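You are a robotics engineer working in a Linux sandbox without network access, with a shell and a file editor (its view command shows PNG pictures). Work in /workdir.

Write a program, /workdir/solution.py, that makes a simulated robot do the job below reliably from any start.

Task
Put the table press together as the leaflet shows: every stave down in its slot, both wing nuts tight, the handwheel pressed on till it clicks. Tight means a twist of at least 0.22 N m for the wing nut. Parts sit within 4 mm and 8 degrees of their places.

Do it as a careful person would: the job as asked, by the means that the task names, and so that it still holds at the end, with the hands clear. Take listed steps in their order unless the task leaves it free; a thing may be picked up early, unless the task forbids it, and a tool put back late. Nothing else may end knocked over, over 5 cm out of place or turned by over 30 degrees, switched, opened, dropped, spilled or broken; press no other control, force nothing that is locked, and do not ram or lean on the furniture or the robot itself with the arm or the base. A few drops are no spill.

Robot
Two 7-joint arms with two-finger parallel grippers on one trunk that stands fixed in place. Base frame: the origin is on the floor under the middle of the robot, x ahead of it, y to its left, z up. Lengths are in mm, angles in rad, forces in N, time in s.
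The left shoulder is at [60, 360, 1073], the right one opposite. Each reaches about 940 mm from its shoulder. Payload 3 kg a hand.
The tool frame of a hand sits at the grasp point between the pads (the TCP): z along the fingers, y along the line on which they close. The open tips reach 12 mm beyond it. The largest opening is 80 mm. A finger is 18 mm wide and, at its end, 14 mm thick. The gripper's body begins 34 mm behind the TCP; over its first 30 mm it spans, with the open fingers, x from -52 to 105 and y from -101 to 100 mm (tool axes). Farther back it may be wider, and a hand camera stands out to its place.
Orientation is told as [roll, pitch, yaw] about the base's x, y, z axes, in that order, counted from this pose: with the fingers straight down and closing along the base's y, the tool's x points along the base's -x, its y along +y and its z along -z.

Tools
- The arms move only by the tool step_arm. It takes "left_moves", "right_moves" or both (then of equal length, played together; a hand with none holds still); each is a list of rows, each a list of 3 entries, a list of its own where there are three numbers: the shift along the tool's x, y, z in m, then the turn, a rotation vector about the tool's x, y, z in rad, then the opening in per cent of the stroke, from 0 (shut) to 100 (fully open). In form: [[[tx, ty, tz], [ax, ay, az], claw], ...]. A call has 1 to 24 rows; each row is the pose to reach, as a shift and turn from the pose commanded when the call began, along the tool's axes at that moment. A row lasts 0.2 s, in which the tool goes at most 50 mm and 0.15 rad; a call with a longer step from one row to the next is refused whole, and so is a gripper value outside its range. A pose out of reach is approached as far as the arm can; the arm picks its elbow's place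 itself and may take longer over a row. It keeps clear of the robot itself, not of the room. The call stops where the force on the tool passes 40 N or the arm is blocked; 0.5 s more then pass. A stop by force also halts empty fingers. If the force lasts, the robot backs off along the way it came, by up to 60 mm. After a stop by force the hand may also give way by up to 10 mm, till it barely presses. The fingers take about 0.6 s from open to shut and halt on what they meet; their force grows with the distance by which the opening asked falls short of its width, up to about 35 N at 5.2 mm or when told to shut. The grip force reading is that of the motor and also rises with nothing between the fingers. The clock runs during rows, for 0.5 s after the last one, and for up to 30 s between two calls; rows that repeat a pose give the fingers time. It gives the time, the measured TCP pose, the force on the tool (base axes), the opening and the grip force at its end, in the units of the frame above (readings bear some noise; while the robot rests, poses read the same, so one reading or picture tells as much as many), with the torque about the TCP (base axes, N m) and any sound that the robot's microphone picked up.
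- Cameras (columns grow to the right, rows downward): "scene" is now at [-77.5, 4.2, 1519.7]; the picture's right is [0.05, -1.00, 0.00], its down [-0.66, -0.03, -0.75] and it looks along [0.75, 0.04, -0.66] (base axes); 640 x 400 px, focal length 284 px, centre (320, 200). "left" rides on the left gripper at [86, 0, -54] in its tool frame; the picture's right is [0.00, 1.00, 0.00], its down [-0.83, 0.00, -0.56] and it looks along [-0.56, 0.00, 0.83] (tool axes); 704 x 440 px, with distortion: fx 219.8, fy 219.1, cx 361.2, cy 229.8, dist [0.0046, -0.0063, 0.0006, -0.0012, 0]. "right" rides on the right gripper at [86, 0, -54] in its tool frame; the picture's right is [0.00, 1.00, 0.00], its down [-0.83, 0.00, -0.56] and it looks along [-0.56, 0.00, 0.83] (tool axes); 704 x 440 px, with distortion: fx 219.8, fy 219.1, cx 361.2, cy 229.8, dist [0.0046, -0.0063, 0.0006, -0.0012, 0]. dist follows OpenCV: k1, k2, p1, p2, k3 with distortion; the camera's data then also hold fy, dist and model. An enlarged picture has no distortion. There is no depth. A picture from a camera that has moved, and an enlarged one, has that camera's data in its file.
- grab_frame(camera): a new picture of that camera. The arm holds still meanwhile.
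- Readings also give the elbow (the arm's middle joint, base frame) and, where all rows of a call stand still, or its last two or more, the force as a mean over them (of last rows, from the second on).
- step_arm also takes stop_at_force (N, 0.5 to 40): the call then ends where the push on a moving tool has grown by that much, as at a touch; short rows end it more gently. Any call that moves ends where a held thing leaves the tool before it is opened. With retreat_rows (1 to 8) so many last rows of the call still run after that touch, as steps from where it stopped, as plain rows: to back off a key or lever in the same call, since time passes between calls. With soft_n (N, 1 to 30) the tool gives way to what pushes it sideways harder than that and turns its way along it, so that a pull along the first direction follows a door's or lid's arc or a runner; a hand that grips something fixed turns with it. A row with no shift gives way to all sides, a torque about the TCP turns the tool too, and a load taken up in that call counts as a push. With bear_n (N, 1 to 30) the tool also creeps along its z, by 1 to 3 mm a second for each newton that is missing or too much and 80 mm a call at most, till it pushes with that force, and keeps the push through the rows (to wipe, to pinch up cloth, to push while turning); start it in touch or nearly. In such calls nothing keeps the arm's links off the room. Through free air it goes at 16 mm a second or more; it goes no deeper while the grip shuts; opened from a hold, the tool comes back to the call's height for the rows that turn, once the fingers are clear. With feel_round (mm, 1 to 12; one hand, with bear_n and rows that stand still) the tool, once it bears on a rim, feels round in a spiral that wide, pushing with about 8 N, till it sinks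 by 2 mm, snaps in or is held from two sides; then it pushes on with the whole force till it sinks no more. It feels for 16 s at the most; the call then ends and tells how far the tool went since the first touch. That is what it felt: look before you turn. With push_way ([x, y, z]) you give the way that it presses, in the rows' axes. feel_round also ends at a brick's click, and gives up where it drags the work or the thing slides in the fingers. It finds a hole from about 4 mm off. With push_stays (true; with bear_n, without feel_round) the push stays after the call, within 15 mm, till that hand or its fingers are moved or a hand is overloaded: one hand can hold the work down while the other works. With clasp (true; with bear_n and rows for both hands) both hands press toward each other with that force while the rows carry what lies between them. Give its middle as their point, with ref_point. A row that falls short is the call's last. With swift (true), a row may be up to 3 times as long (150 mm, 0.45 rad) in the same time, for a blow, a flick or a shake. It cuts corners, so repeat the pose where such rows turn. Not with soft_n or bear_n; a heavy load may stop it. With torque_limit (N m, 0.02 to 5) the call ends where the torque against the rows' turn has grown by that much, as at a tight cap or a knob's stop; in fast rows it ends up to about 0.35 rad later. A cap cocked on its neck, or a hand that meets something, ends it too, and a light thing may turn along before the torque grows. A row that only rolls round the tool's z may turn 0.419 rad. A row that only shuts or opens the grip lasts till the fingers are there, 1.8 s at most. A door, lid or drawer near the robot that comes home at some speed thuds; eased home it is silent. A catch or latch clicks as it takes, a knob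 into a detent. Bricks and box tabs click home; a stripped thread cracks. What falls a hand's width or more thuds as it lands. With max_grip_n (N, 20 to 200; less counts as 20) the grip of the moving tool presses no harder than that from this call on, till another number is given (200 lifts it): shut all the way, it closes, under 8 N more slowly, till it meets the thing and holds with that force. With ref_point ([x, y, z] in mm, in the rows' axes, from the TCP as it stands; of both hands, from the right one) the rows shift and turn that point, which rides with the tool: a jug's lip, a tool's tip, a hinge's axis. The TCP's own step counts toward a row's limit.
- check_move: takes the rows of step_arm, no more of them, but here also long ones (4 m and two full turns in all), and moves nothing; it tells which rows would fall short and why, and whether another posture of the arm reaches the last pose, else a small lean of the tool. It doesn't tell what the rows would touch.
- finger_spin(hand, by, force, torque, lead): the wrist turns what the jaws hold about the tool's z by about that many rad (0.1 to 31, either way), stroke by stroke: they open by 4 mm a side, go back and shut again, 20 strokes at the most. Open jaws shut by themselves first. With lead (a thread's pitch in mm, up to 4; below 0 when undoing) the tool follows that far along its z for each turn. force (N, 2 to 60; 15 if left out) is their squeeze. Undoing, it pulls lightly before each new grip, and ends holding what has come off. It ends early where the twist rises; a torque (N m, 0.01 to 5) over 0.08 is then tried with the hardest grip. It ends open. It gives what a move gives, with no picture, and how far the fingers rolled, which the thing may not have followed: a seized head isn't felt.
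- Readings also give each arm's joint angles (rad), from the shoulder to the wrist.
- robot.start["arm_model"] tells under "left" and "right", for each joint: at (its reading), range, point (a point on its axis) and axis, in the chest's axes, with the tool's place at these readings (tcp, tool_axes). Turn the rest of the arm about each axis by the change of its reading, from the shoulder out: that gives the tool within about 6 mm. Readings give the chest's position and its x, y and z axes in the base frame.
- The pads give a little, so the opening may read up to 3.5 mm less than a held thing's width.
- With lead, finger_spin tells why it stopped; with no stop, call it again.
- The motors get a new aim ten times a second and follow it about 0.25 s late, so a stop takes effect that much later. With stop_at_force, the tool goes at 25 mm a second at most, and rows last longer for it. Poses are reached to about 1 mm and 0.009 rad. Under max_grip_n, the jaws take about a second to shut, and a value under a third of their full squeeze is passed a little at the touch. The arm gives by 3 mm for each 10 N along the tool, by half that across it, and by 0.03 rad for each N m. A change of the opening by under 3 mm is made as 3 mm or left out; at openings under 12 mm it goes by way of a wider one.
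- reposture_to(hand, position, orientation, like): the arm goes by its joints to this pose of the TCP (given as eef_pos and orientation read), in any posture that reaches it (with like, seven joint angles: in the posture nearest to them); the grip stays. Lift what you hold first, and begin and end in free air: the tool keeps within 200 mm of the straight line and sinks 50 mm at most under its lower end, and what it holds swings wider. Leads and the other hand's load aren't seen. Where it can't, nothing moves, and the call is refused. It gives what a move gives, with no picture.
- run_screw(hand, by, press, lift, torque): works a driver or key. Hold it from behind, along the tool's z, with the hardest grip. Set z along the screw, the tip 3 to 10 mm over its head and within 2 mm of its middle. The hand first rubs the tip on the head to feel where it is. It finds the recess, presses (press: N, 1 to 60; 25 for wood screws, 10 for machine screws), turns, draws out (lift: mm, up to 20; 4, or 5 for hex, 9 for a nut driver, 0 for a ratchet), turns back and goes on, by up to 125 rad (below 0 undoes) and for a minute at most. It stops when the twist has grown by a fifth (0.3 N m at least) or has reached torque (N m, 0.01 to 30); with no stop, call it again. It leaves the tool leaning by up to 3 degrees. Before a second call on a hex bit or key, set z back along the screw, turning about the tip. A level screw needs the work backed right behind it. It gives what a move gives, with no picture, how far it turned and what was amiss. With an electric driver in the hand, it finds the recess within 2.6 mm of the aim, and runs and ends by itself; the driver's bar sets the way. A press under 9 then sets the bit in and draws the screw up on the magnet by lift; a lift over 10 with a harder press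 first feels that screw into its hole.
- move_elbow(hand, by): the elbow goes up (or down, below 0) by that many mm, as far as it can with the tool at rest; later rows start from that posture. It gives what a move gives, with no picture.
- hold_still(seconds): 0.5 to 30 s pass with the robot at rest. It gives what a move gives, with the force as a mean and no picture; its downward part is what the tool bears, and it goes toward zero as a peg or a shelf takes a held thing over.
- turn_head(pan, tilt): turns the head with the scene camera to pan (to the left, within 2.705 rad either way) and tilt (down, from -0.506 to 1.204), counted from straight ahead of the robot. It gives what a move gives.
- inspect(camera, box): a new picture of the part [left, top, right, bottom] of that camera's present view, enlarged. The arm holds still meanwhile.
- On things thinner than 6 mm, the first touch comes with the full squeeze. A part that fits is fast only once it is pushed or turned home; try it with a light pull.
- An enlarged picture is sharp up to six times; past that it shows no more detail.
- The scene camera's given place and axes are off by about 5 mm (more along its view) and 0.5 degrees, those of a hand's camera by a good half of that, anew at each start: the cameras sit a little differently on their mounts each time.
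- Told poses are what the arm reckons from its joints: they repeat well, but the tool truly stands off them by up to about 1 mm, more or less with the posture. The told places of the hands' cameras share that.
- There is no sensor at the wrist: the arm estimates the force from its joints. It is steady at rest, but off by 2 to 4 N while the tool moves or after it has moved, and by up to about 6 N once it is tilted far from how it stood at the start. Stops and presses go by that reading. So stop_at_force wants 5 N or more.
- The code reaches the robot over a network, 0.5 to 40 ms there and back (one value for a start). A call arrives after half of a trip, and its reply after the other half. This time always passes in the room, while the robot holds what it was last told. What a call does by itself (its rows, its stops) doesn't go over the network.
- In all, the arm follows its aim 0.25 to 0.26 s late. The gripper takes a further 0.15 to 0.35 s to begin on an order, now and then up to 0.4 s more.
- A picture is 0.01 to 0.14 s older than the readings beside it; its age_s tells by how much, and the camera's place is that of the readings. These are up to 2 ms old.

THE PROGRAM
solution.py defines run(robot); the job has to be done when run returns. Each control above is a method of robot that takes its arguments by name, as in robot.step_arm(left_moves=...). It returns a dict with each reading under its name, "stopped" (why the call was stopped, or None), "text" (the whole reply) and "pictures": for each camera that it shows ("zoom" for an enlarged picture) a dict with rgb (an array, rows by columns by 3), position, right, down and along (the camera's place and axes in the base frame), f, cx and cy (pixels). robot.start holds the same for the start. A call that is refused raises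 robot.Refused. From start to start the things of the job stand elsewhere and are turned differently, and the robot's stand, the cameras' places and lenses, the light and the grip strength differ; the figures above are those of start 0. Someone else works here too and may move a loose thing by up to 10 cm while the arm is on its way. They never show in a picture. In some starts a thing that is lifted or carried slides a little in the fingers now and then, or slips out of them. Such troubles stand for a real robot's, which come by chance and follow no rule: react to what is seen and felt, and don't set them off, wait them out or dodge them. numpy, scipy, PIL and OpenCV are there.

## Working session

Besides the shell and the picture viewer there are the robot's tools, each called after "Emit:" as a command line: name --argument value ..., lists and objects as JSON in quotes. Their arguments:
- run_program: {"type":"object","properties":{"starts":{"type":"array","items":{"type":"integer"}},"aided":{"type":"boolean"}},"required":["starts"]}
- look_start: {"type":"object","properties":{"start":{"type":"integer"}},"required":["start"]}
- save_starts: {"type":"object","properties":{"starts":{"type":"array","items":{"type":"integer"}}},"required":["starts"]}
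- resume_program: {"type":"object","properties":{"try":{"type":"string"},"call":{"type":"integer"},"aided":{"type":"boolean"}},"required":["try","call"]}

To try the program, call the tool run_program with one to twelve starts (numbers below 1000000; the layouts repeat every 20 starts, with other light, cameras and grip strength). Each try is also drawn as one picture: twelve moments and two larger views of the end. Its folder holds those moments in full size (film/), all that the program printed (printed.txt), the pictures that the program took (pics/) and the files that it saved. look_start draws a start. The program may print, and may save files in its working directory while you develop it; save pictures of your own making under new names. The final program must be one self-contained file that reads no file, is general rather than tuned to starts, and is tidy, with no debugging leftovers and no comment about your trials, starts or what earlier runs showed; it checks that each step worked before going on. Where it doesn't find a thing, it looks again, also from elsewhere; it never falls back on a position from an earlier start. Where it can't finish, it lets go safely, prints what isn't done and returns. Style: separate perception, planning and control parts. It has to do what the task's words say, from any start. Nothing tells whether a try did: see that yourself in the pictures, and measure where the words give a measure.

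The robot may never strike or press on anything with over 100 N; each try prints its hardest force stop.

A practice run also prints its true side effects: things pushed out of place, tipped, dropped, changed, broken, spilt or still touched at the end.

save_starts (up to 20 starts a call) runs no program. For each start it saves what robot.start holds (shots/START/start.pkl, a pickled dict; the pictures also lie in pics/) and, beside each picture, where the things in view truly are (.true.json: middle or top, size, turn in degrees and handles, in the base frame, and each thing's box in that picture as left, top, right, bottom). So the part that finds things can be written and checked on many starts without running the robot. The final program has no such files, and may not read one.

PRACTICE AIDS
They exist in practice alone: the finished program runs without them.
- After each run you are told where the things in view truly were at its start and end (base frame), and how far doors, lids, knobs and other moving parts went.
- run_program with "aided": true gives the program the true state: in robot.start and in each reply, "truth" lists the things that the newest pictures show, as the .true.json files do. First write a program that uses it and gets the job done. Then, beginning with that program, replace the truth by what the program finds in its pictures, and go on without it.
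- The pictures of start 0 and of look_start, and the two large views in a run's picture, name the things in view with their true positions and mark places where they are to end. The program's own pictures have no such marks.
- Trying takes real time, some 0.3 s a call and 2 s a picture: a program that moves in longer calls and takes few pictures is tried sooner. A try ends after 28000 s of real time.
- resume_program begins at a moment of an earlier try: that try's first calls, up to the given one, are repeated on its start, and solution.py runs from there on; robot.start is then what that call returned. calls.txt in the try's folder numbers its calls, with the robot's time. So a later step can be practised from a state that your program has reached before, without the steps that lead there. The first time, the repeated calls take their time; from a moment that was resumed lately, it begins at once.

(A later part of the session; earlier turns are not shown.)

```bash
cd /workdir && cat src/c_planning.py
```

```text
# =============================================================================
# Planning: what an arm can reach, and what it would hit
# =============================================================================

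SHOULDERS = {"left": np.array([60.0, 360.0, 1073.0]), "right": np.array([60.0, -360.0, 1073.0])}
ARM_LENGTH, HAND_LENGTH, WRIST_OFFSET = 719.3, 207.0, 88.0
ROLL_MIDDLE = {"left": -45 * DEG, "right": 45 * DEG}
ROLL_RANGE = 164 * DEG
TRAVEL_HEIGHT = TABLE + 125
EASY = 46.0


def wrist_of(side, tool):
    """The middle of the wrist, and the direction from the hand's axis to it."""
    axis = tool[:3, 2]
    flange = tool[:3, 3] - HAND_LENGTH * axis
    home = (SHOULDERS[side] - flange) * (1, 1, 0)
    inward = unit(home - (home @ axis) * axis)
    return flange + WRIST_OFFSET * inward, inward


def roll_of(side, tool):
    """The angle of the arm's last joint, counted from the middle of its range."""
    inward = wrist_of(side, tool)[1]
    return wrap(math.atan2(inward @ tool[:3, 1], inward @ tool[:3, 0]) - ROLL_MIDDLE[side])


def reach_left(side, tool, nearest=300):
    """How many mm the arm could still stretch at this pose; below 0 if it can't take the pose."""
    stretch = np.linalg.norm(wrist_of(side, tool)[0] - SHOULDERS[side])
    return min(ARM_LENGTH - stretch, stretch - nearest, (ROLL_RANGE - abs(roll_of(side, tool))) / DEG - 8)


def between(side, start, end, shares):
    """Poses on the way between two, turning the way round that the last joint allows."""
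    def parts(tool):
        swing = Rotation.align_vectors([tool[:3, 2]], [-UP])[0]
        yaw = yaw_of(swing.inv().as_matrix() @ tool[:3, :3] @ FINGERS_DOWN)
        out = tool[:3, 3] - HAND_LENGTH * tool[:3, 2] - SHOULDERS[side]
        likely = math.atan2(out[1], out[0]) + ROLL_MIDDLE[side] + roll_of(side, tool)
        return np.r_[tool[:3, 3], swing.as_rotvec(), likely + wrap(yaw - likely)]

    first, last = parts(start), parts(end)
    mixed = first + np.outer(shares, last - first)
    turns = Rotation.from_rotvec(mixed[:, 3:6]) * Rotation.from_rotvec(np.outer(mixed[:, 6], UP))
    return [pose(p, r @ FINGERS_DOWN) for p, r in zip(mixed[:, :3], turns.as_matrix())]


def sampled(side, corners, shift, angle):
    """Poses along a way through these corners, at most a shift and an angle apart."""
    poses = []
    for start, end in zip(corners, corners[1:]):
        probe = between(side, start, end, np.linspace(0, 1, 5))
        turned = 4 * max(angle_between(a, b) for a, b in zip(probe, probe[1:]))
        count = math.ceil(max(gap_between(start, end) / shift, turned / angle, 1e-6))
        poses += between(side, start, end, np.arange(1, count + 1) / count)
    return poses


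@dataclass
class Load:
    """A part in a hand: its pose in the tool's frame, the fingers' width on it, and the opening that frees it."""
    thing: Thing
    grip: np.ndarray
    width: float
    opening: float


def lowest_point(tool, opening, load):
    bodies = [(tool, hand_shape(round(opening)))] + ([(tool @ load.grip, load.thing.shape)] if load else [])
    return min(carry(at, shape.balls[:, :3])[:, 2].min() for at, shape in bodies)


class Room:
    """The things that a hand has to keep clear of."""

    def __init__(self, things):
        self.balls = np.vstack([thing.balls() for thing in things])

    def gap_to(self, shape, at):
        """The least distance from a part at this pose to a thing (40 at most)."""
        local = carry(inverse(at), self.balls[:, :3])
        near = np.linalg.norm(local, axis=1) < 170
        return min(40.0, (shape.distance(local[near]) - self.balls[near, 3]).min()) if near.any() else 40.0

    def clearance(self, side, tool, opening, load=None):
        """The least distance from the hand, its wrist and its load to a thing or the table (40 at most)."""
        points, radii = self.balls[:, :3], self.balls[:, 3]
        local = carry(inverse(tool), points)
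        near = (np.abs(local - (25, 0, -120)) < (125, 150, 175)).all(1)
        gaps = [40.0, lowest_point(tool, opening, load) - TABLE + 3]
        if near.any():
            gaps.append((hand_shape(round(opening)).distance(local[near]) - radii[near]).min())
        wrist, inward = wrist_of(side, tool)
        high = points[:, 2] > wrist[2] - 130
        if high.any():
            across = 70 * np.cross(tool[:3, 2], inward)
            home = unit(SHOULDERS[side] - wrist)
            centres = wrist + np.array([-across, 0 * across, across, 70 * home, 140 * home])
            gaps.append((cdist(centres, points[high]) - radii[high]).min() - 54)
        if load:
            gaps.append(self.gap_to(load.thing.shape, tool @ load.grip))
        return min(gaps)

    def routes(self, side, start, end, opening, load=None):
        """Free ways from one pose to another, as lists of corners; the short ones come first."""
        wanted = [min(22.0, self.clearance(side, p, opening, load) - 1.5) for p in (start, end)]
        least_reach = min(4.0, reach_left(side, start) - 1, reach_left(side, end) - 1)

        def free(corners):
            poses = sampled(side, [start, *corners], 18, 0.1)
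            if any(reach_left(side, p, 240) < least_reach for p in poses):
                return False
            for p in poses[len(poses) // 2:] + poses[:len(poses) // 2]:
                away = [max(gap_between(p, q) + 100 * angle_between(p, q) - 50, 0) for q in (start, end)]
                if self.clearance(side, p, opening, load) < min(22.0, *(w + 0.1 * a for w, a in zip(wanted, away))):
                    return False
            return True

        def homeward(tool, by):
            return shifted(tool, by * unit((SHOULDERS[side] - tool[:3, 3]) * (1, 0.5, 0)))

        lacks = [max(TRAVEL_HEIGHT - lowest_point(p, opening, load), 0) for p in (start, end)]
        if (max(lacks) < 5 or np.linalg.norm((end - start)[:2, 3]) < 70) and free([end]):
            yield [end]
        top = max(start[2, 3] + lacks[0], end[2, 3] + lacks[1])
        for rise, back in sorted(product((0, 40, 85, 140), (0, 50, 120, 200)), key=sum):
            first, last = (raised(p, top + rise - p[2, 3]) for p in (start, end))
            middle = homeward(between(side, first, last, [0.5])[0], back)
            ways = [[first, middle, last, end]]
            if back:
                ways += [[homeward(first, back), homeward(last, back), end],
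                         [first, homeward(first, back), homeward(last, back), last, end],
                         [first, shifted(first, (-back, 0, 0)), shifted(last, (-back, 0, 0)), last, end]]
            yield from filter(free, ways)

    def cost(self, side, poses, opening, care=1):
        """The cost of passing through these poses: it grows as reach or clearance get scarce."""
        reach = min(reach_left(side, p) for p in poses)
        if reach < 1 + 5 * care:
            return math.inf
        gap = 40.0
        for p in poses:
            gap = min(gap, self.clearance(side, p, opening))
            if gap < 2 * care:
                return math.inf
        return 30 / max(gap - 1, 0.5) + 40 / reach


def column(tool, height):
    return [raised(tool, h) for h in (0, height, 12, *np.arange(30, height - 10, 25))]


def spun(at, count):
    """The poses in which a part with this many like sides looks the same."""
    return [at @ upright(yaw=k * 2 * math.pi / count) for k in range(count)]


def look_pose(target, distance, yaw, elevation):
    """The tool's pose in which its camera looks at the target, downward by the elevation."""
    tool = tool_pose((0, 0, 0), yaw, math.asin(CAMERA_IN_TOOL[2, 2]) - elevation)
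    camera = tool @ CAMERA_IN_TOOL
    return shifted(tool, target - distance * camera[:3, 2] - camera[:3, 3])


def vantage(room, side, target, distance, yaw, elevation):
    """The pose nearest to such a look that the arm reaches with room to spare."""
    for lower, back in sorted(product(range(7), range(5)), key=sum):
        tool = look_pose(target, distance, yaw * (1 - back / 5), elevation - lower * 5 * DEG)
        if reach_left(side, tool) > 12 and room.clearance(side, tool, 80) > 25:
            break
    return tool


def backed_off(room, side, tool, opening):
    """A pose a little behind this one, from which the hand's camera sees what lies below it."""
    least = min(room.clearance(side, tool, opening) - 1, 15)
    for back in (65, 45, 25):
        poses = [tool @ upright(z=-back * share) for share in (1, 0.66, 0.33)]
        if all(room.clearance(side, p, opening) >= least and reach_left(side, p) > 5 for p in poses):
            return poses[0]
    return tool


@dataclass
class Grip:
    """A way to hold a part: the tool's pose in the part's frame, and the opening to approach with."""
    tool: np.ndarray
    opening: float
    width: float
    cost: float = 0.0


def tilts(most, step=5):
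    return np.arange(-most, most + 1, step) * DEG


def over_tip(tip_height, tilt):
    """The TCP's height at which the lowest corner of the fingertips has this height."""
    return tip_height + 12 * math.cos(tilt) + 9 * abs(math.sin(tilt))


def axial_grips(tip_height, sink, most, opening, width):
    """Grips across a round part; when tilted, the fingertips' lower corner sinks by up to so much."""
    return [Grip(tool_pose((-back * math.sin(t), 0, over_tip(tip_height - sink * abs(math.sin(t)), t)), 0, t),
                 opening, width, abs(t) / DEG / 5 + back / 2)
            for t in tilts(most) for back in (0, 7) if abs(t) > 32 * DEG or not back]


GRIPS = {
    STAVE: [Grip(tool_pose((-back * math.sin(t), 0, height), 0, t), 19, 9, abs(t) / DEG / 8 + back / 8 + cost)
            for t in tilts(60) for back in (0, 4) if abs(t) > 30 * DEG or not back
            for height, cost in ((85, 0), (94, 3))],
    PLATE: axial_grips(12.5, 0, 55, 32, 18),
    HOOP: [Grip(tool_pose((0, 72.5, over_tip(19.5, t)), flip, t), 17, 6.5, abs(t) / DEG / 3)
           for t in tilts(35) for flip in (0, math.pi)],
    HEAD: [Grip(tool_pose((0, 0, 88), yaw * DEG, t), 34, 14, abs(t) / DEG / 6)
           for t in tilts(50) for yaw in range(0, 180, 15)],
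    WASHER: axial_grips(-3, 5, 40, 38, 26) + [replace(g, cost=2 * g.cost + 8) for g in axial_grips(0.4, 0, 15, 38, 26)],
    NUT: axial_grips(2.5, 4, 35, 30, 18),
    WHEEL: axial_grips(13, 0, 45, 38, 26),
}
DRAGGING_GRIPS = {
    HEAD: [Grip(pose((0, y, 34), turn("y", roll)) @ tool_pose((0, 0, 0), 90 * DEG, t) @ upright(z=-2),
                46, 32 if roll else 28, abs(t) / DEG / 6 + 6 * abs(roll))
           for y in (-105, -80, 80, 105) for roll in (0, 30 * DEG, -30 * DEG) for t in tilts(50, 10)],
}


@dataclass
class Goal:
    """The pose in which a part is let go.

    It comes straight down to that from the height drop, may meet an edge from the height
    entry on, and is in once it is no higher than slack.  A leaning stave has a slot's mouth.
    """
    at: np.ndarray
    drop: float = 40.0
    entry: float = 0.0
    slack: float = 3.0
    cost: float = 0.0
    mouth: np.ndarray = None
    lean: float = 0.0

    def moved(self, change):
        return replace(self, at=change @ self.at, mouth=change @ self.mouth if self.lean else None)


def stave_goals(seat, depth):
    """Upright and home; or, for more reach, leaning with only its foot in the slot."""
    mouth = raised(seat, depth)
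    goals = [Goal(at, 120, depth, 4) for at in spun(seat, 2)]
    for lean in np.outer((-1, 1), np.arange(9, 28, 3) * DEG).ravel():
        leaning = mouth @ pose((0, 0, -3), turn("x", -lean))
        goals += [Goal(at, 100, 5, 2.3, 4 + abs(lean) / DEG / 3, mouth, lean) for at in spun(leaning, 2)]
    return goals


def goals_for(shape, seat):
    """The ways to put a part into its seat in the press."""
    if shape is STAVE:
        return stave_goals(seat, RING_TOP - SLOT_FLOOR)
    above, drop, entry, slack = {
        PLATE: (0, 60, RING_TOP - PLATE_FLOOR, 3.5), HOOP: (0, 60, HOOP_LEDGE, 3.5),
        HEAD: (0, 60, STUD_TOP - POST_SHOULDER, 3), WASHER: (5, 40, 10, 5),
        NUT: (7, 30, 4, 2.2), WHEEL: (0, 45, WHEEL_SOCKET, WHEEL_SOCKET - 4)}[shape]
    return [Goal(at, drop, entry, slack) for at in spun(raised(seat, above), 2 if shape is HEAD else ROUND)]


def nudge_pose(room, side, tool, goal, care=1):
    """The pose and opening in which loosened fingers have stood a leaning stave upright in its slot."""
    local = inverse(goal.mouth) @ tool
    way, best = math.copysign(1, goal.lean), (None, 0, math.inf)
    for more in np.arange(0, 31, 3) * DEG:
        slant = abs(goal.lean) + more
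        opening = 9 * math.cos(slant) + 24 * math.sin(slant) + 4.5
        rotation = turn("x", -way * more) @ local[:3, :3]
        tips = np.array([[x, math.copysign(opening / 2, way * rotation[1, 1]), 12] for x in (-9, 9)]) @ rotation.T
        tip = tips[tips[:, 2].argmin()]
        result = goal.mouth @ pose((local[0, 3], way * 4.5 - tip[1], 71 - tip[2]), rotation)
        cost = room.cost(side, column(result, 40) + between(side, tool, result, [0.5]), opening, care)
        if cost + more / DEG / 4 < best[2]:
            best = result, opening, cost + more / DEG / 4
        if best[2] < 6 + more / DEG / 4:
            break
    return best


def cheapest(options, cost_of, floor_of, ceiling=math.inf):
    """The option of least cost, and that cost; floor_of gives a quick lower bound."""
    best = None, math.inf
    for option in sorted(options, key=floor_of):
        if floor_of(option) >= min(best[1], ceiling):
            break
        cost = cost_of(option)
        if cost < best[1]:
            best = option, cost
    return best


def best_goal(room, side, grip, goals, ceiling=math.inf):
    """The goal that an arm reaches best with a part in this grip, and its cost."""
    def cost_of(goal):
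        tool = goal.at @ grip.tool
        cost = goal.cost + room.cost(side, column(tool, goal.drop), grip.opening)
        return cost + nudge_pose(room, side, tool, goal)[2] if goal.lean and cost < math.inf else cost

    return cheapest(goals, cost_of, lambda goal: goal.cost + 1.5, ceiling)


@dataclass
class Transfer:
    """How one arm takes a part, from one of its like poses, to a goal: through the air or along the table."""
    side: str
    thing: Thing
    start: np.ndarray
    grip: Grip
    goal: Goal
    goals: list
    cost: float
    dragged: bool = False


def others(things, *these):
    return [thing for thing in things if thing not in these]


def lift_of(thing):
    return 115.0 if thing.shape is STAVE else 45.0


def like_poses(thing, at):
    return spun(at, ROUND if thing.shape is WHEEL else thing.shape.symmetry)


def plan_transfer(things, sources, goals, ceiling=math.inf):
    """The best part, arm and grip for one of the goals; sources are like parts with their poses, by preference."""
    rooms = {thing: Room(others(things, thing)) for thing, _ in sources}
    starts = [(thing, start, 3.0 * rank) for rank, (thing, at) in enumerate(sources) for start in like_poses(thing, at)
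              if thing.holder or min(rooms[thing].gap_to(thing.shape, raised(at, h)) for h in (12, 24, 36, 48)) > 1.5]
    part, best = sources[0][0], None
    room = rooms[part] if len(sources) == 1 else Room(things)
    for grip, side in product(sorted(GRIPS[part.shape], key=lambda g: g.cost), SHOULDERS):
        if grip.cost + 2 >= ceiling:
            break
        reached = [start for start in starts if reach_left(side, start[1] @ grip.tool) >= 6]
        goal, placing = best_goal(room, side, grip, goals if reached else [], ceiling - grip.cost)
        if grip.cost + placing >= ceiling:
            continue

        def cost_of(start):
            tool = start[1] @ grip.tool
            rolling = abs(roll_of(side, tool) - roll_of(side, goal.at @ grip.tool))
            return start[2] + rolling / 2 + rooms[start[0]].cost(side, column(tool, lift_of(part)), grip.opening)

        start, taking = cheapest(reached, cost_of, lambda start: start[2] + 1.5, ceiling - grip.cost - placing)
        if grip.cost + placing + taking < ceiling:
            ceiling = grip.cost + placing + taking
            best = Transfer(side, *start[:2], grip, goal, goals, ceiling - start[2])
    return best


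def rack_places(things):
    """The rack's empty slots, each as a list of goals."""
    rack = next(other for other in things if other.shape is RACK)
    seats = [rack.at @ place for place in RACK_PLACES]
    return [stave_goals(seat, RACK_TOP - RACK_FLOOR) for seat in seats
            if all(gap_between(seat, other.at) > 20 for other in things if other.holder is rack)]


def table_places(things, thing):
    """Free places on the table to set a part down for a while, the handiest first, each as a list of goals."""
    base, room = things[0], Room(others(things, thing))
    radius = np.linalg.norm(thing.shape.balls[:, :2], axis=1).max()
    spots = [level(base.at @ upright(x, y)) for x in np.arange(TABLE_FRONT + max(radius + 15, 60), 40, 20)
             for y in np.arange(-TABLE_SIDE / 2, TABLE_SIDE / 2, 20)]
    spots = [at for at in spots if min(room.gap_to(thing.shape, raised(at, h)) for h in (0, 25)) > 18]
    spots.sort(key=lambda at: np.linalg.norm(at[:2, 3] - base.place[:2] + (170, 0))
               - 4 * room.gap_to(thing.shape, at))
    chosen = []
    for at in spots:
        if all(gap_between(at, other) > 60 for other in chosen):
            chosen.append(at)
    return [[Goal(like) for like in like_poses(thing, at @ upright(yaw=yaw))]
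            for at in chosen[:10] for yaw in ((0, 0.6, -0.6, math.pi / 2) if thing.shape.symmetry == 2 else (0,))]


def plan_relay(things, thing, goals, ceiling):
    """The first of two transfers that bring a part to a goal by way of a free place."""
    for place in rack_places(things) if thing.shape is STAVE else table_places(things, thing):
        first = plan_transfer(things, [(thing, thing.at)], place, EASY)
        if first and plan_transfer(things, [(thing, place[0].at)], goals, ceiling):
            return first
    return None


def plan_drag(things, thing, goals):
    """A straight pull along the table to where a part can be picked up and carried to a goal."""
    room = Room(others(things, thing))
    least = min(4.0, room.gap_to(thing.shape, thing.at) - 1)
    grips = GRIPS[thing.shape] + DRAGGING_GRIPS.get(thing.shape, [])
    holds = [(side, grip, start) for side, grip, start in product(SHOULDERS, grips, like_poses(thing, thing.at))
             if reach_left(side, start @ grip.tool) >= 6]
    holds = [(side, grip, start) for side, grip, start in holds
             if room.cost(side, column(start @ grip.tool, 45), grip.opening) < math.inf]
    for length, heading in product((40, 80, 120, 160) if holds else (), (180, 210, 150, 240, 120, 270, 90)):
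        shifts = np.outer(np.linspace(0, length, length // 20 + 1), turn("z", heading * DEG)[:, 0])
        end = shifted(thing.at, shifts[-1])
        if (Thing(thing.shape, end).balls()[:, 0].min() < things[0].place[0] + TABLE_FRONT + 15
                or min(room.gap_to(thing.shape, shifted(thing.at, s)) for s in shifts) < least
                or not plan_transfer(things, [(thing, end)], goals, EASY)):
            continue

        def cost_of(hold):
            side, grip, start = hold
            poses = [shifted(start @ grip.tool, s) for s in shifts]
            return grip.cost + room.cost(side, poses + column(poses[-1], 45), grip.opening)

        hold, cost = cheapest(holds, cost_of, lambda hold: hold[1].cost + 1.5)
        if hold:
            side, grip, start = hold
            return Transfer(side, thing, start, grip, Goal(shifted(start, shifts[-1])), [], cost, dragged=True)
    return None


def plan_next(things, parts, goals):
    """The next transfer on the way to bringing one of these like parts to one of the goals."""
    best = plan_transfer(things, [(part, part.at) for part in parts], goals)
    if best and best.cost < EASY:
        return best
    for part in parts[:2]:
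        first = plan_relay(things, part, goals, min(EASY, best.cost - 8) if best else math.inf)
        if first:
            return first
    if best or parts[0].holder:
        return best
    return plan_drag(things, parts[0], goals) or plan_clearing(things, parts[0], goals)


def plan_clearing(things, thing, goals):
    """A transfer that takes away a loose neighbour which keeps a part from being dragged out."""
    loose = [other for other in others(things, thing) if other.shape in GRIPS and not other.holder]
    for other in sorted(loose, key=lambda other: gap_between(other.at, thing.at))[:2]:
        drag = plan_drag(others(things, other), thing, goals)
        if drag:
            for place in table_places(things + [Thing(thing.shape, drag.goal.at)], other):
                first = plan_transfer(things, [(other, other.at)], place)
                if first:
                    return first
    return None


LEANS = [np.zeros(3)] + [angle * DEG * turn("z", heading * DEG)[:, 0]
                         for angle in range(5, 26, 5) for heading in range(0, 360, 30)]


def leaning(tip, lean, yaw):
    """The tool's pose with the middle between its fingertips at this point."""
    return pose(tip, Rotation.from_rotvec(lean).as_matrix() @ turn("z", yaw) @ FINGERS_DOWN) @ upright(z=-12)


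def beside_hub(centre, lean, yaw, bearing):
    """Shut fingers that stand next to a wing nut's hub, at this bearing from it."""
    along, across = abs(math.cos(bearing - yaw)), abs(math.sin(bearing - yaw))
    radii = np.linspace(10, 40, 151)
    gaps = np.hypot(np.maximum(radii * along - 9, 0), np.maximum(radii * across - 14, 0))
    return leaning(centre + radii[np.argmax(gaps >= 12)] * turn("z", bearing)[:, 0], lean, yaw)


def plan_posture(room, yaws, poses_of, opening):
    """The arm, lean and yaw in which the poses for them are the freest, with a way in from above."""
    def floor_of(option):
        return np.linalg.norm(option[1]) / DEG / 3 + 1

    def cost_of(option):
        poses = poses_of(*option[1:])
        return floor_of(option) - 1 + room.cost(option[0], poses + [raised(poses[0], 45)], opening)

    return cheapest(list(product(SHOULDERS, LEANS, yaws)), cost_of, floor_of)[0]
```

```bash
cd /workdir && cat src/d_control.py
```

```text
# =============================================================================
# Control: the arms, the grippers and the cameras
# =============================================================================

class Setback(Exception):
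    """A step didn't go as planned."""


PARKS = {"left": tool_pose((420, 470, 1120), 0), "right": tool_pose((420, -470, 1120), 0)}
PECKS = 1.1 * np.array([
    [(0, 0), (1, 0), (-1, 0), (0, 1), (0, -1)],
    [(0, 0), (2, 0.7), (-2, -0.7), (2, -0.7), (-2, 0.7)],
    [(0, 2), (0, -2), (3.5, 0), (-3.5, 0), (0, 0)]])
CREEP, SLOW = 0.035, 0.1
FORK_OPENING, TWIST_WANTED = 23.0, 0.5


class Arm:
    """One arm with its gripper and its camera."""

    def __init__(self, body, side):
        self.body, self.side = body, side
        self.opening = 80.0
        self.mount = np.eye(4)
        self.load = None
        self.aim = self.tool

    def reading(self, name):
        return np.array(self.body.reply[f"{self.side}_{name}"])

    @property
    def tool(self):
        rotation = Rotation.from_euler("xyz", self.reading("orientation")).as_matrix() @ FINGERS_DOWN
        return pose(self.reading("eef_pos"), rotation)

    @property
    def width(self):
        return float(self.reading("gripper_width"))

    @property
    def holding(self):
        return bool(self.load) and abs(self.width - self.load.width) < 3

    def twist_about(self, point):
        """The torque on the tool about the upright line through this point, in N m."""
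        lever = (self.tool[:3, 3] - point) / 1000
        return float((self.reading("torque") + np.cross(lever, self.reading("wrist_force")))[2])

    def look(self, points, things):
        if self.load:
            self.load.thing.at = self.tool @ self.load.grip
        picture = self.body.zoom(self.side, self.tool @ CAMERA_IN_TOOL, points)
        return View(picture, self.mount, things + [Thing(fingers_shape(round(self.width)), self.tool)])

    def rows(self, poses):
        rows, turned = [], np.zeros(3)
        for step in inverse(self.aim) @ np.array(poses):
            short = Rotation.from_matrix(step[:3, :3]).as_rotvec()
            turned = min((short, short - 2 * math.pi * unit(short)), key=lambda way: np.linalg.norm(way - turned))
            rows.append([(step[:3, 3] / 1000).tolist(), turned.tolist(), self.opening / 0.8])
        return {f"{self.side}_moves": rows}

    def play(self, poses, **options):
        """Runs through the poses, a row each; gives the reason if it was stopped."""
        while poses:
            count = next((k for k, p in enumerate(poses[:24]) if k and angle_between(self.aim, p) > 2.6), 24)
            rows, poses = poses[:count], poses[count:]
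            reply = self.body.call("step_arm", **self.rows(rows), **options)
            self.aim = self.tool if reply["stopped"] else rows[-1]
            if self.load and not self.holding:
                raise Setback(f"the {self.load.thing.shape.name} slipped out of the fingers")
            if reply["stopped"]:
                return reply["stopped"]
        return None

    def reaches(self, poses):
        poses = poses[::-math.ceil(len(poses) / 24)][::-1]
        reply = self.body.robot.check_move(**self.rows(poses))
        return f"{self.side} hand would fall short" not in reply

    def glide(self, *corners, pace=1.0, **options):
        return self.play(sampled(self.side, [self.aim, *corners], 48 * pace, 0.14 * pace), **options)

    def move(self, *corners, pace=1.0, **options):
        """A glide that is to meet nothing; the reckoned aim is then drawn toward where the tool is read to be."""
        if self.glide(*corners, pace=pace, **options):
            raise Setback(f"the {self.side} hand met something on its way")
        tool = self.tool
        far = gap_between(tool, self.aim) > 1.6 or angle_between(tool, self.aim) > 0.013
        self.aim = between(self.side, self.aim, tool, [1.0 if far else 0.2])[0]

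    def travel(self, things, end):
        """Goes to a pose by a way that is free of the things."""
        room = Room(others(things, self.load.thing) if self.load else things)
        for corners in room.routes(self.side, self.aim, end, max(self.opening, self.width), self.load):
            if self.reaches(sampled(self.side, [self.aim, *corners], 48, 0.14)):
                return self.move(*corners)
        raise Setback(f"the {self.side} hand finds no free way")

    def bring(self, point, target):
        """Shifts the tool so that a point of its frame comes as near to the target as the motors allow."""
        self.play([shifted(self.tool, target - carry(self.tool, point))] * 2)

    def set_opening(self, opening, **options):
        self.opening = float(np.clip(opening, 0, 80))
        self.play([self.aim], **options)

    def grasp(self, thing, tool, grip):
        """Comes down around a part and shuts the fingers on it."""
        self.move(raised(tool, 22), pace=0.5)
        self.move(tool, pace=SLOW, stop_at_force=12)
        self.set_opening(0)
        if abs(self.width - grip.width + 0.6) > 2.5:
            self.set_opening(grip.opening)
            raise Setback(f"the fingers missed the {thing.shape.name}")
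        self.load = Load(thing, inverse(grip.tool), self.width, grip.opening)

    def release(self, opening=None):
        load, self.load = self.load, None
        load.thing.at = self.tool @ load.grip
        self.set_opening(opening or load.opening)

    def rise(self, height):
        """Goes straight up, as far as the arm can, gently at first."""
        self.glide(raised(self.aim, min(height, 15)), pace=0.2)
        self.glide(raised(self.aim, max(height - 15, 0)), pace=0.5)

    def sink(self, depth, force=8):
        """Creeps straight down until something pushes back; tells whether it did."""
        return bool(self.glide(raised(self.tool, -depth), pace=CREEP, stop_at_force=force))

    def wiggle(self, width):
        """Rocks the tool to and fro in all directions while it presses down lightly."""
        top = self.tool
        self.play([pose(top[:3, 3] + width * math.sin(k * math.pi / 4) * turn("z", k * math.pi / 12)[:, 0] - 2 * UP,
                        turn("z", 0.01 * width * math.sin(1.1 * k)) @ top[:3, :3]) for k in range(24)])

    def height_over(self, goal):
        return (self.tool @ self.load.grip - goal.at)[2, 3]

    def insert(self, goal, pecks):
        """Lowers the load into its goal; where it meets an edge, it tries again a little to the side."""
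        level_tool = goal.at @ inverse(self.load.grip)
        for peck in pecks:
            aside = level(goal.at)[:3, :2] @ peck
            self.play([shifted(level_tool, aside + (goal.entry + 3) * UP)] * 2)
            self.bring(self.load.grip[:3, 3], goal.at[:3, 3] + aside + (goal.entry + 3) * UP)
            self.sink(self.height_over(goal) + 1.5)
            for width in (1.0, 1.6, 2.2):
                if goal.slack < self.height_over(goal) < goal.entry - 4:
                    self.wiggle(width)
                    self.sink(self.height_over(goal) + 1.5)
            if self.height_over(goal) <= goal.slack:
                return True
            self.glide(raised(self.aim, max(goal.entry - self.height_over(goal), 0) + 3), pace=SLOW)
        return False

    def press_till_click(self):
        clicks = self.body.clicks
        for force in (20, 28, 36):
            self.sink(30, force)
            if self.body.clicks > clicks:
                return True
        return False

    def crank(self, poses):
        """Shut fingers go round a wing nut and push it along until it resists."""
        self.move(poses[0], pace=SLOW, stop_at_force=10)
        self.play(poses[1:], stop_at_force=10)
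        self.move(raised(self.aim, 30), pace=0.3)

    def twist(self, poses, centre):
        """Open fingers turn both wings of a nut, step by step; tells whether the twist got high enough."""
        self.move(poses[0], pace=SLOW, stop_at_force=10)
        twists = [self.twist_about(centre)]
        for k in range(1, len(poses)):
            self.play([poses[k]] * 2)
            twists.append(self.twist_about(centre))
            spread = self.width - FORK_OPENING
            tight = spread > 4.2 or k > 5 and np.mean(twists[-2:]) - np.mean(twists[:4]) >= TWIST_WANTED
            if tight:
                break
        self.play(poses[max(k - 5, 0):k][::-1])
        self.move(raised(self.aim, 35), pace=0.3)
        return tight


class Body:
    """The robot, with its latest readings."""

    def __init__(self, robot):
        self.robot = robot
        self.reply = dict(robot.start)
        self.arms = {side: Arm(self, side) for side in SHOULDERS}
        self.lenses = dict(robot.start["pictures"])
        self.scene_mount = np.eye(4)
        self.clicks = 0

    def call(self, name, **arguments):
        reply = getattr(self.robot, name)(**arguments)
        self.reply.update(reply)
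        self.clicks += bool(re.search("heard.*(snap|click)", reply["text"]))
        return reply

    def use(self, side, things):
        """Gives that arm, with the other one out of the way."""
        for arm in self.arms.values():
            if arm.side != side and gap_between(arm.aim, PARKS[arm.side]) > 20:
                arm.travel(things, PARKS[arm.side])
        return self.arms.get(side)

    def look(self, points, things):
        picture = self.zoom("scene", camera_pose(self.lenses["scene"]), points)
        return View(picture, self.scene_mount, things)

    def zoom(self, camera, at, points):
        """An enlarged picture that shows these points, from a camera that stands at this pose."""
        lens = self.lenses[camera]
        size = np.array(lens["rgb"].shape[1::-1], float)
        seen = carry(inverse(at), points)
        pixels = seen[:, :2] / np.maximum(seen[:, 2:], 20) * lens["f"] + (lens["cx"], lens["cy"])
        low, high = np.clip(pixels.min(0), 0, size), np.clip(pixels.max(0), 0, size)
        half = size / 2 * np.clip(((high - low) / size).max(), 1 / 6, 0.9)
        middle = np.clip((low + high) / 2, half, size - half)
        box = np.round(np.r_[middle - half, middle + half]).astype(int).tolist()
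        return self.call("inspect", camera=camera, box=box)["pictures"]["zoom"]
```

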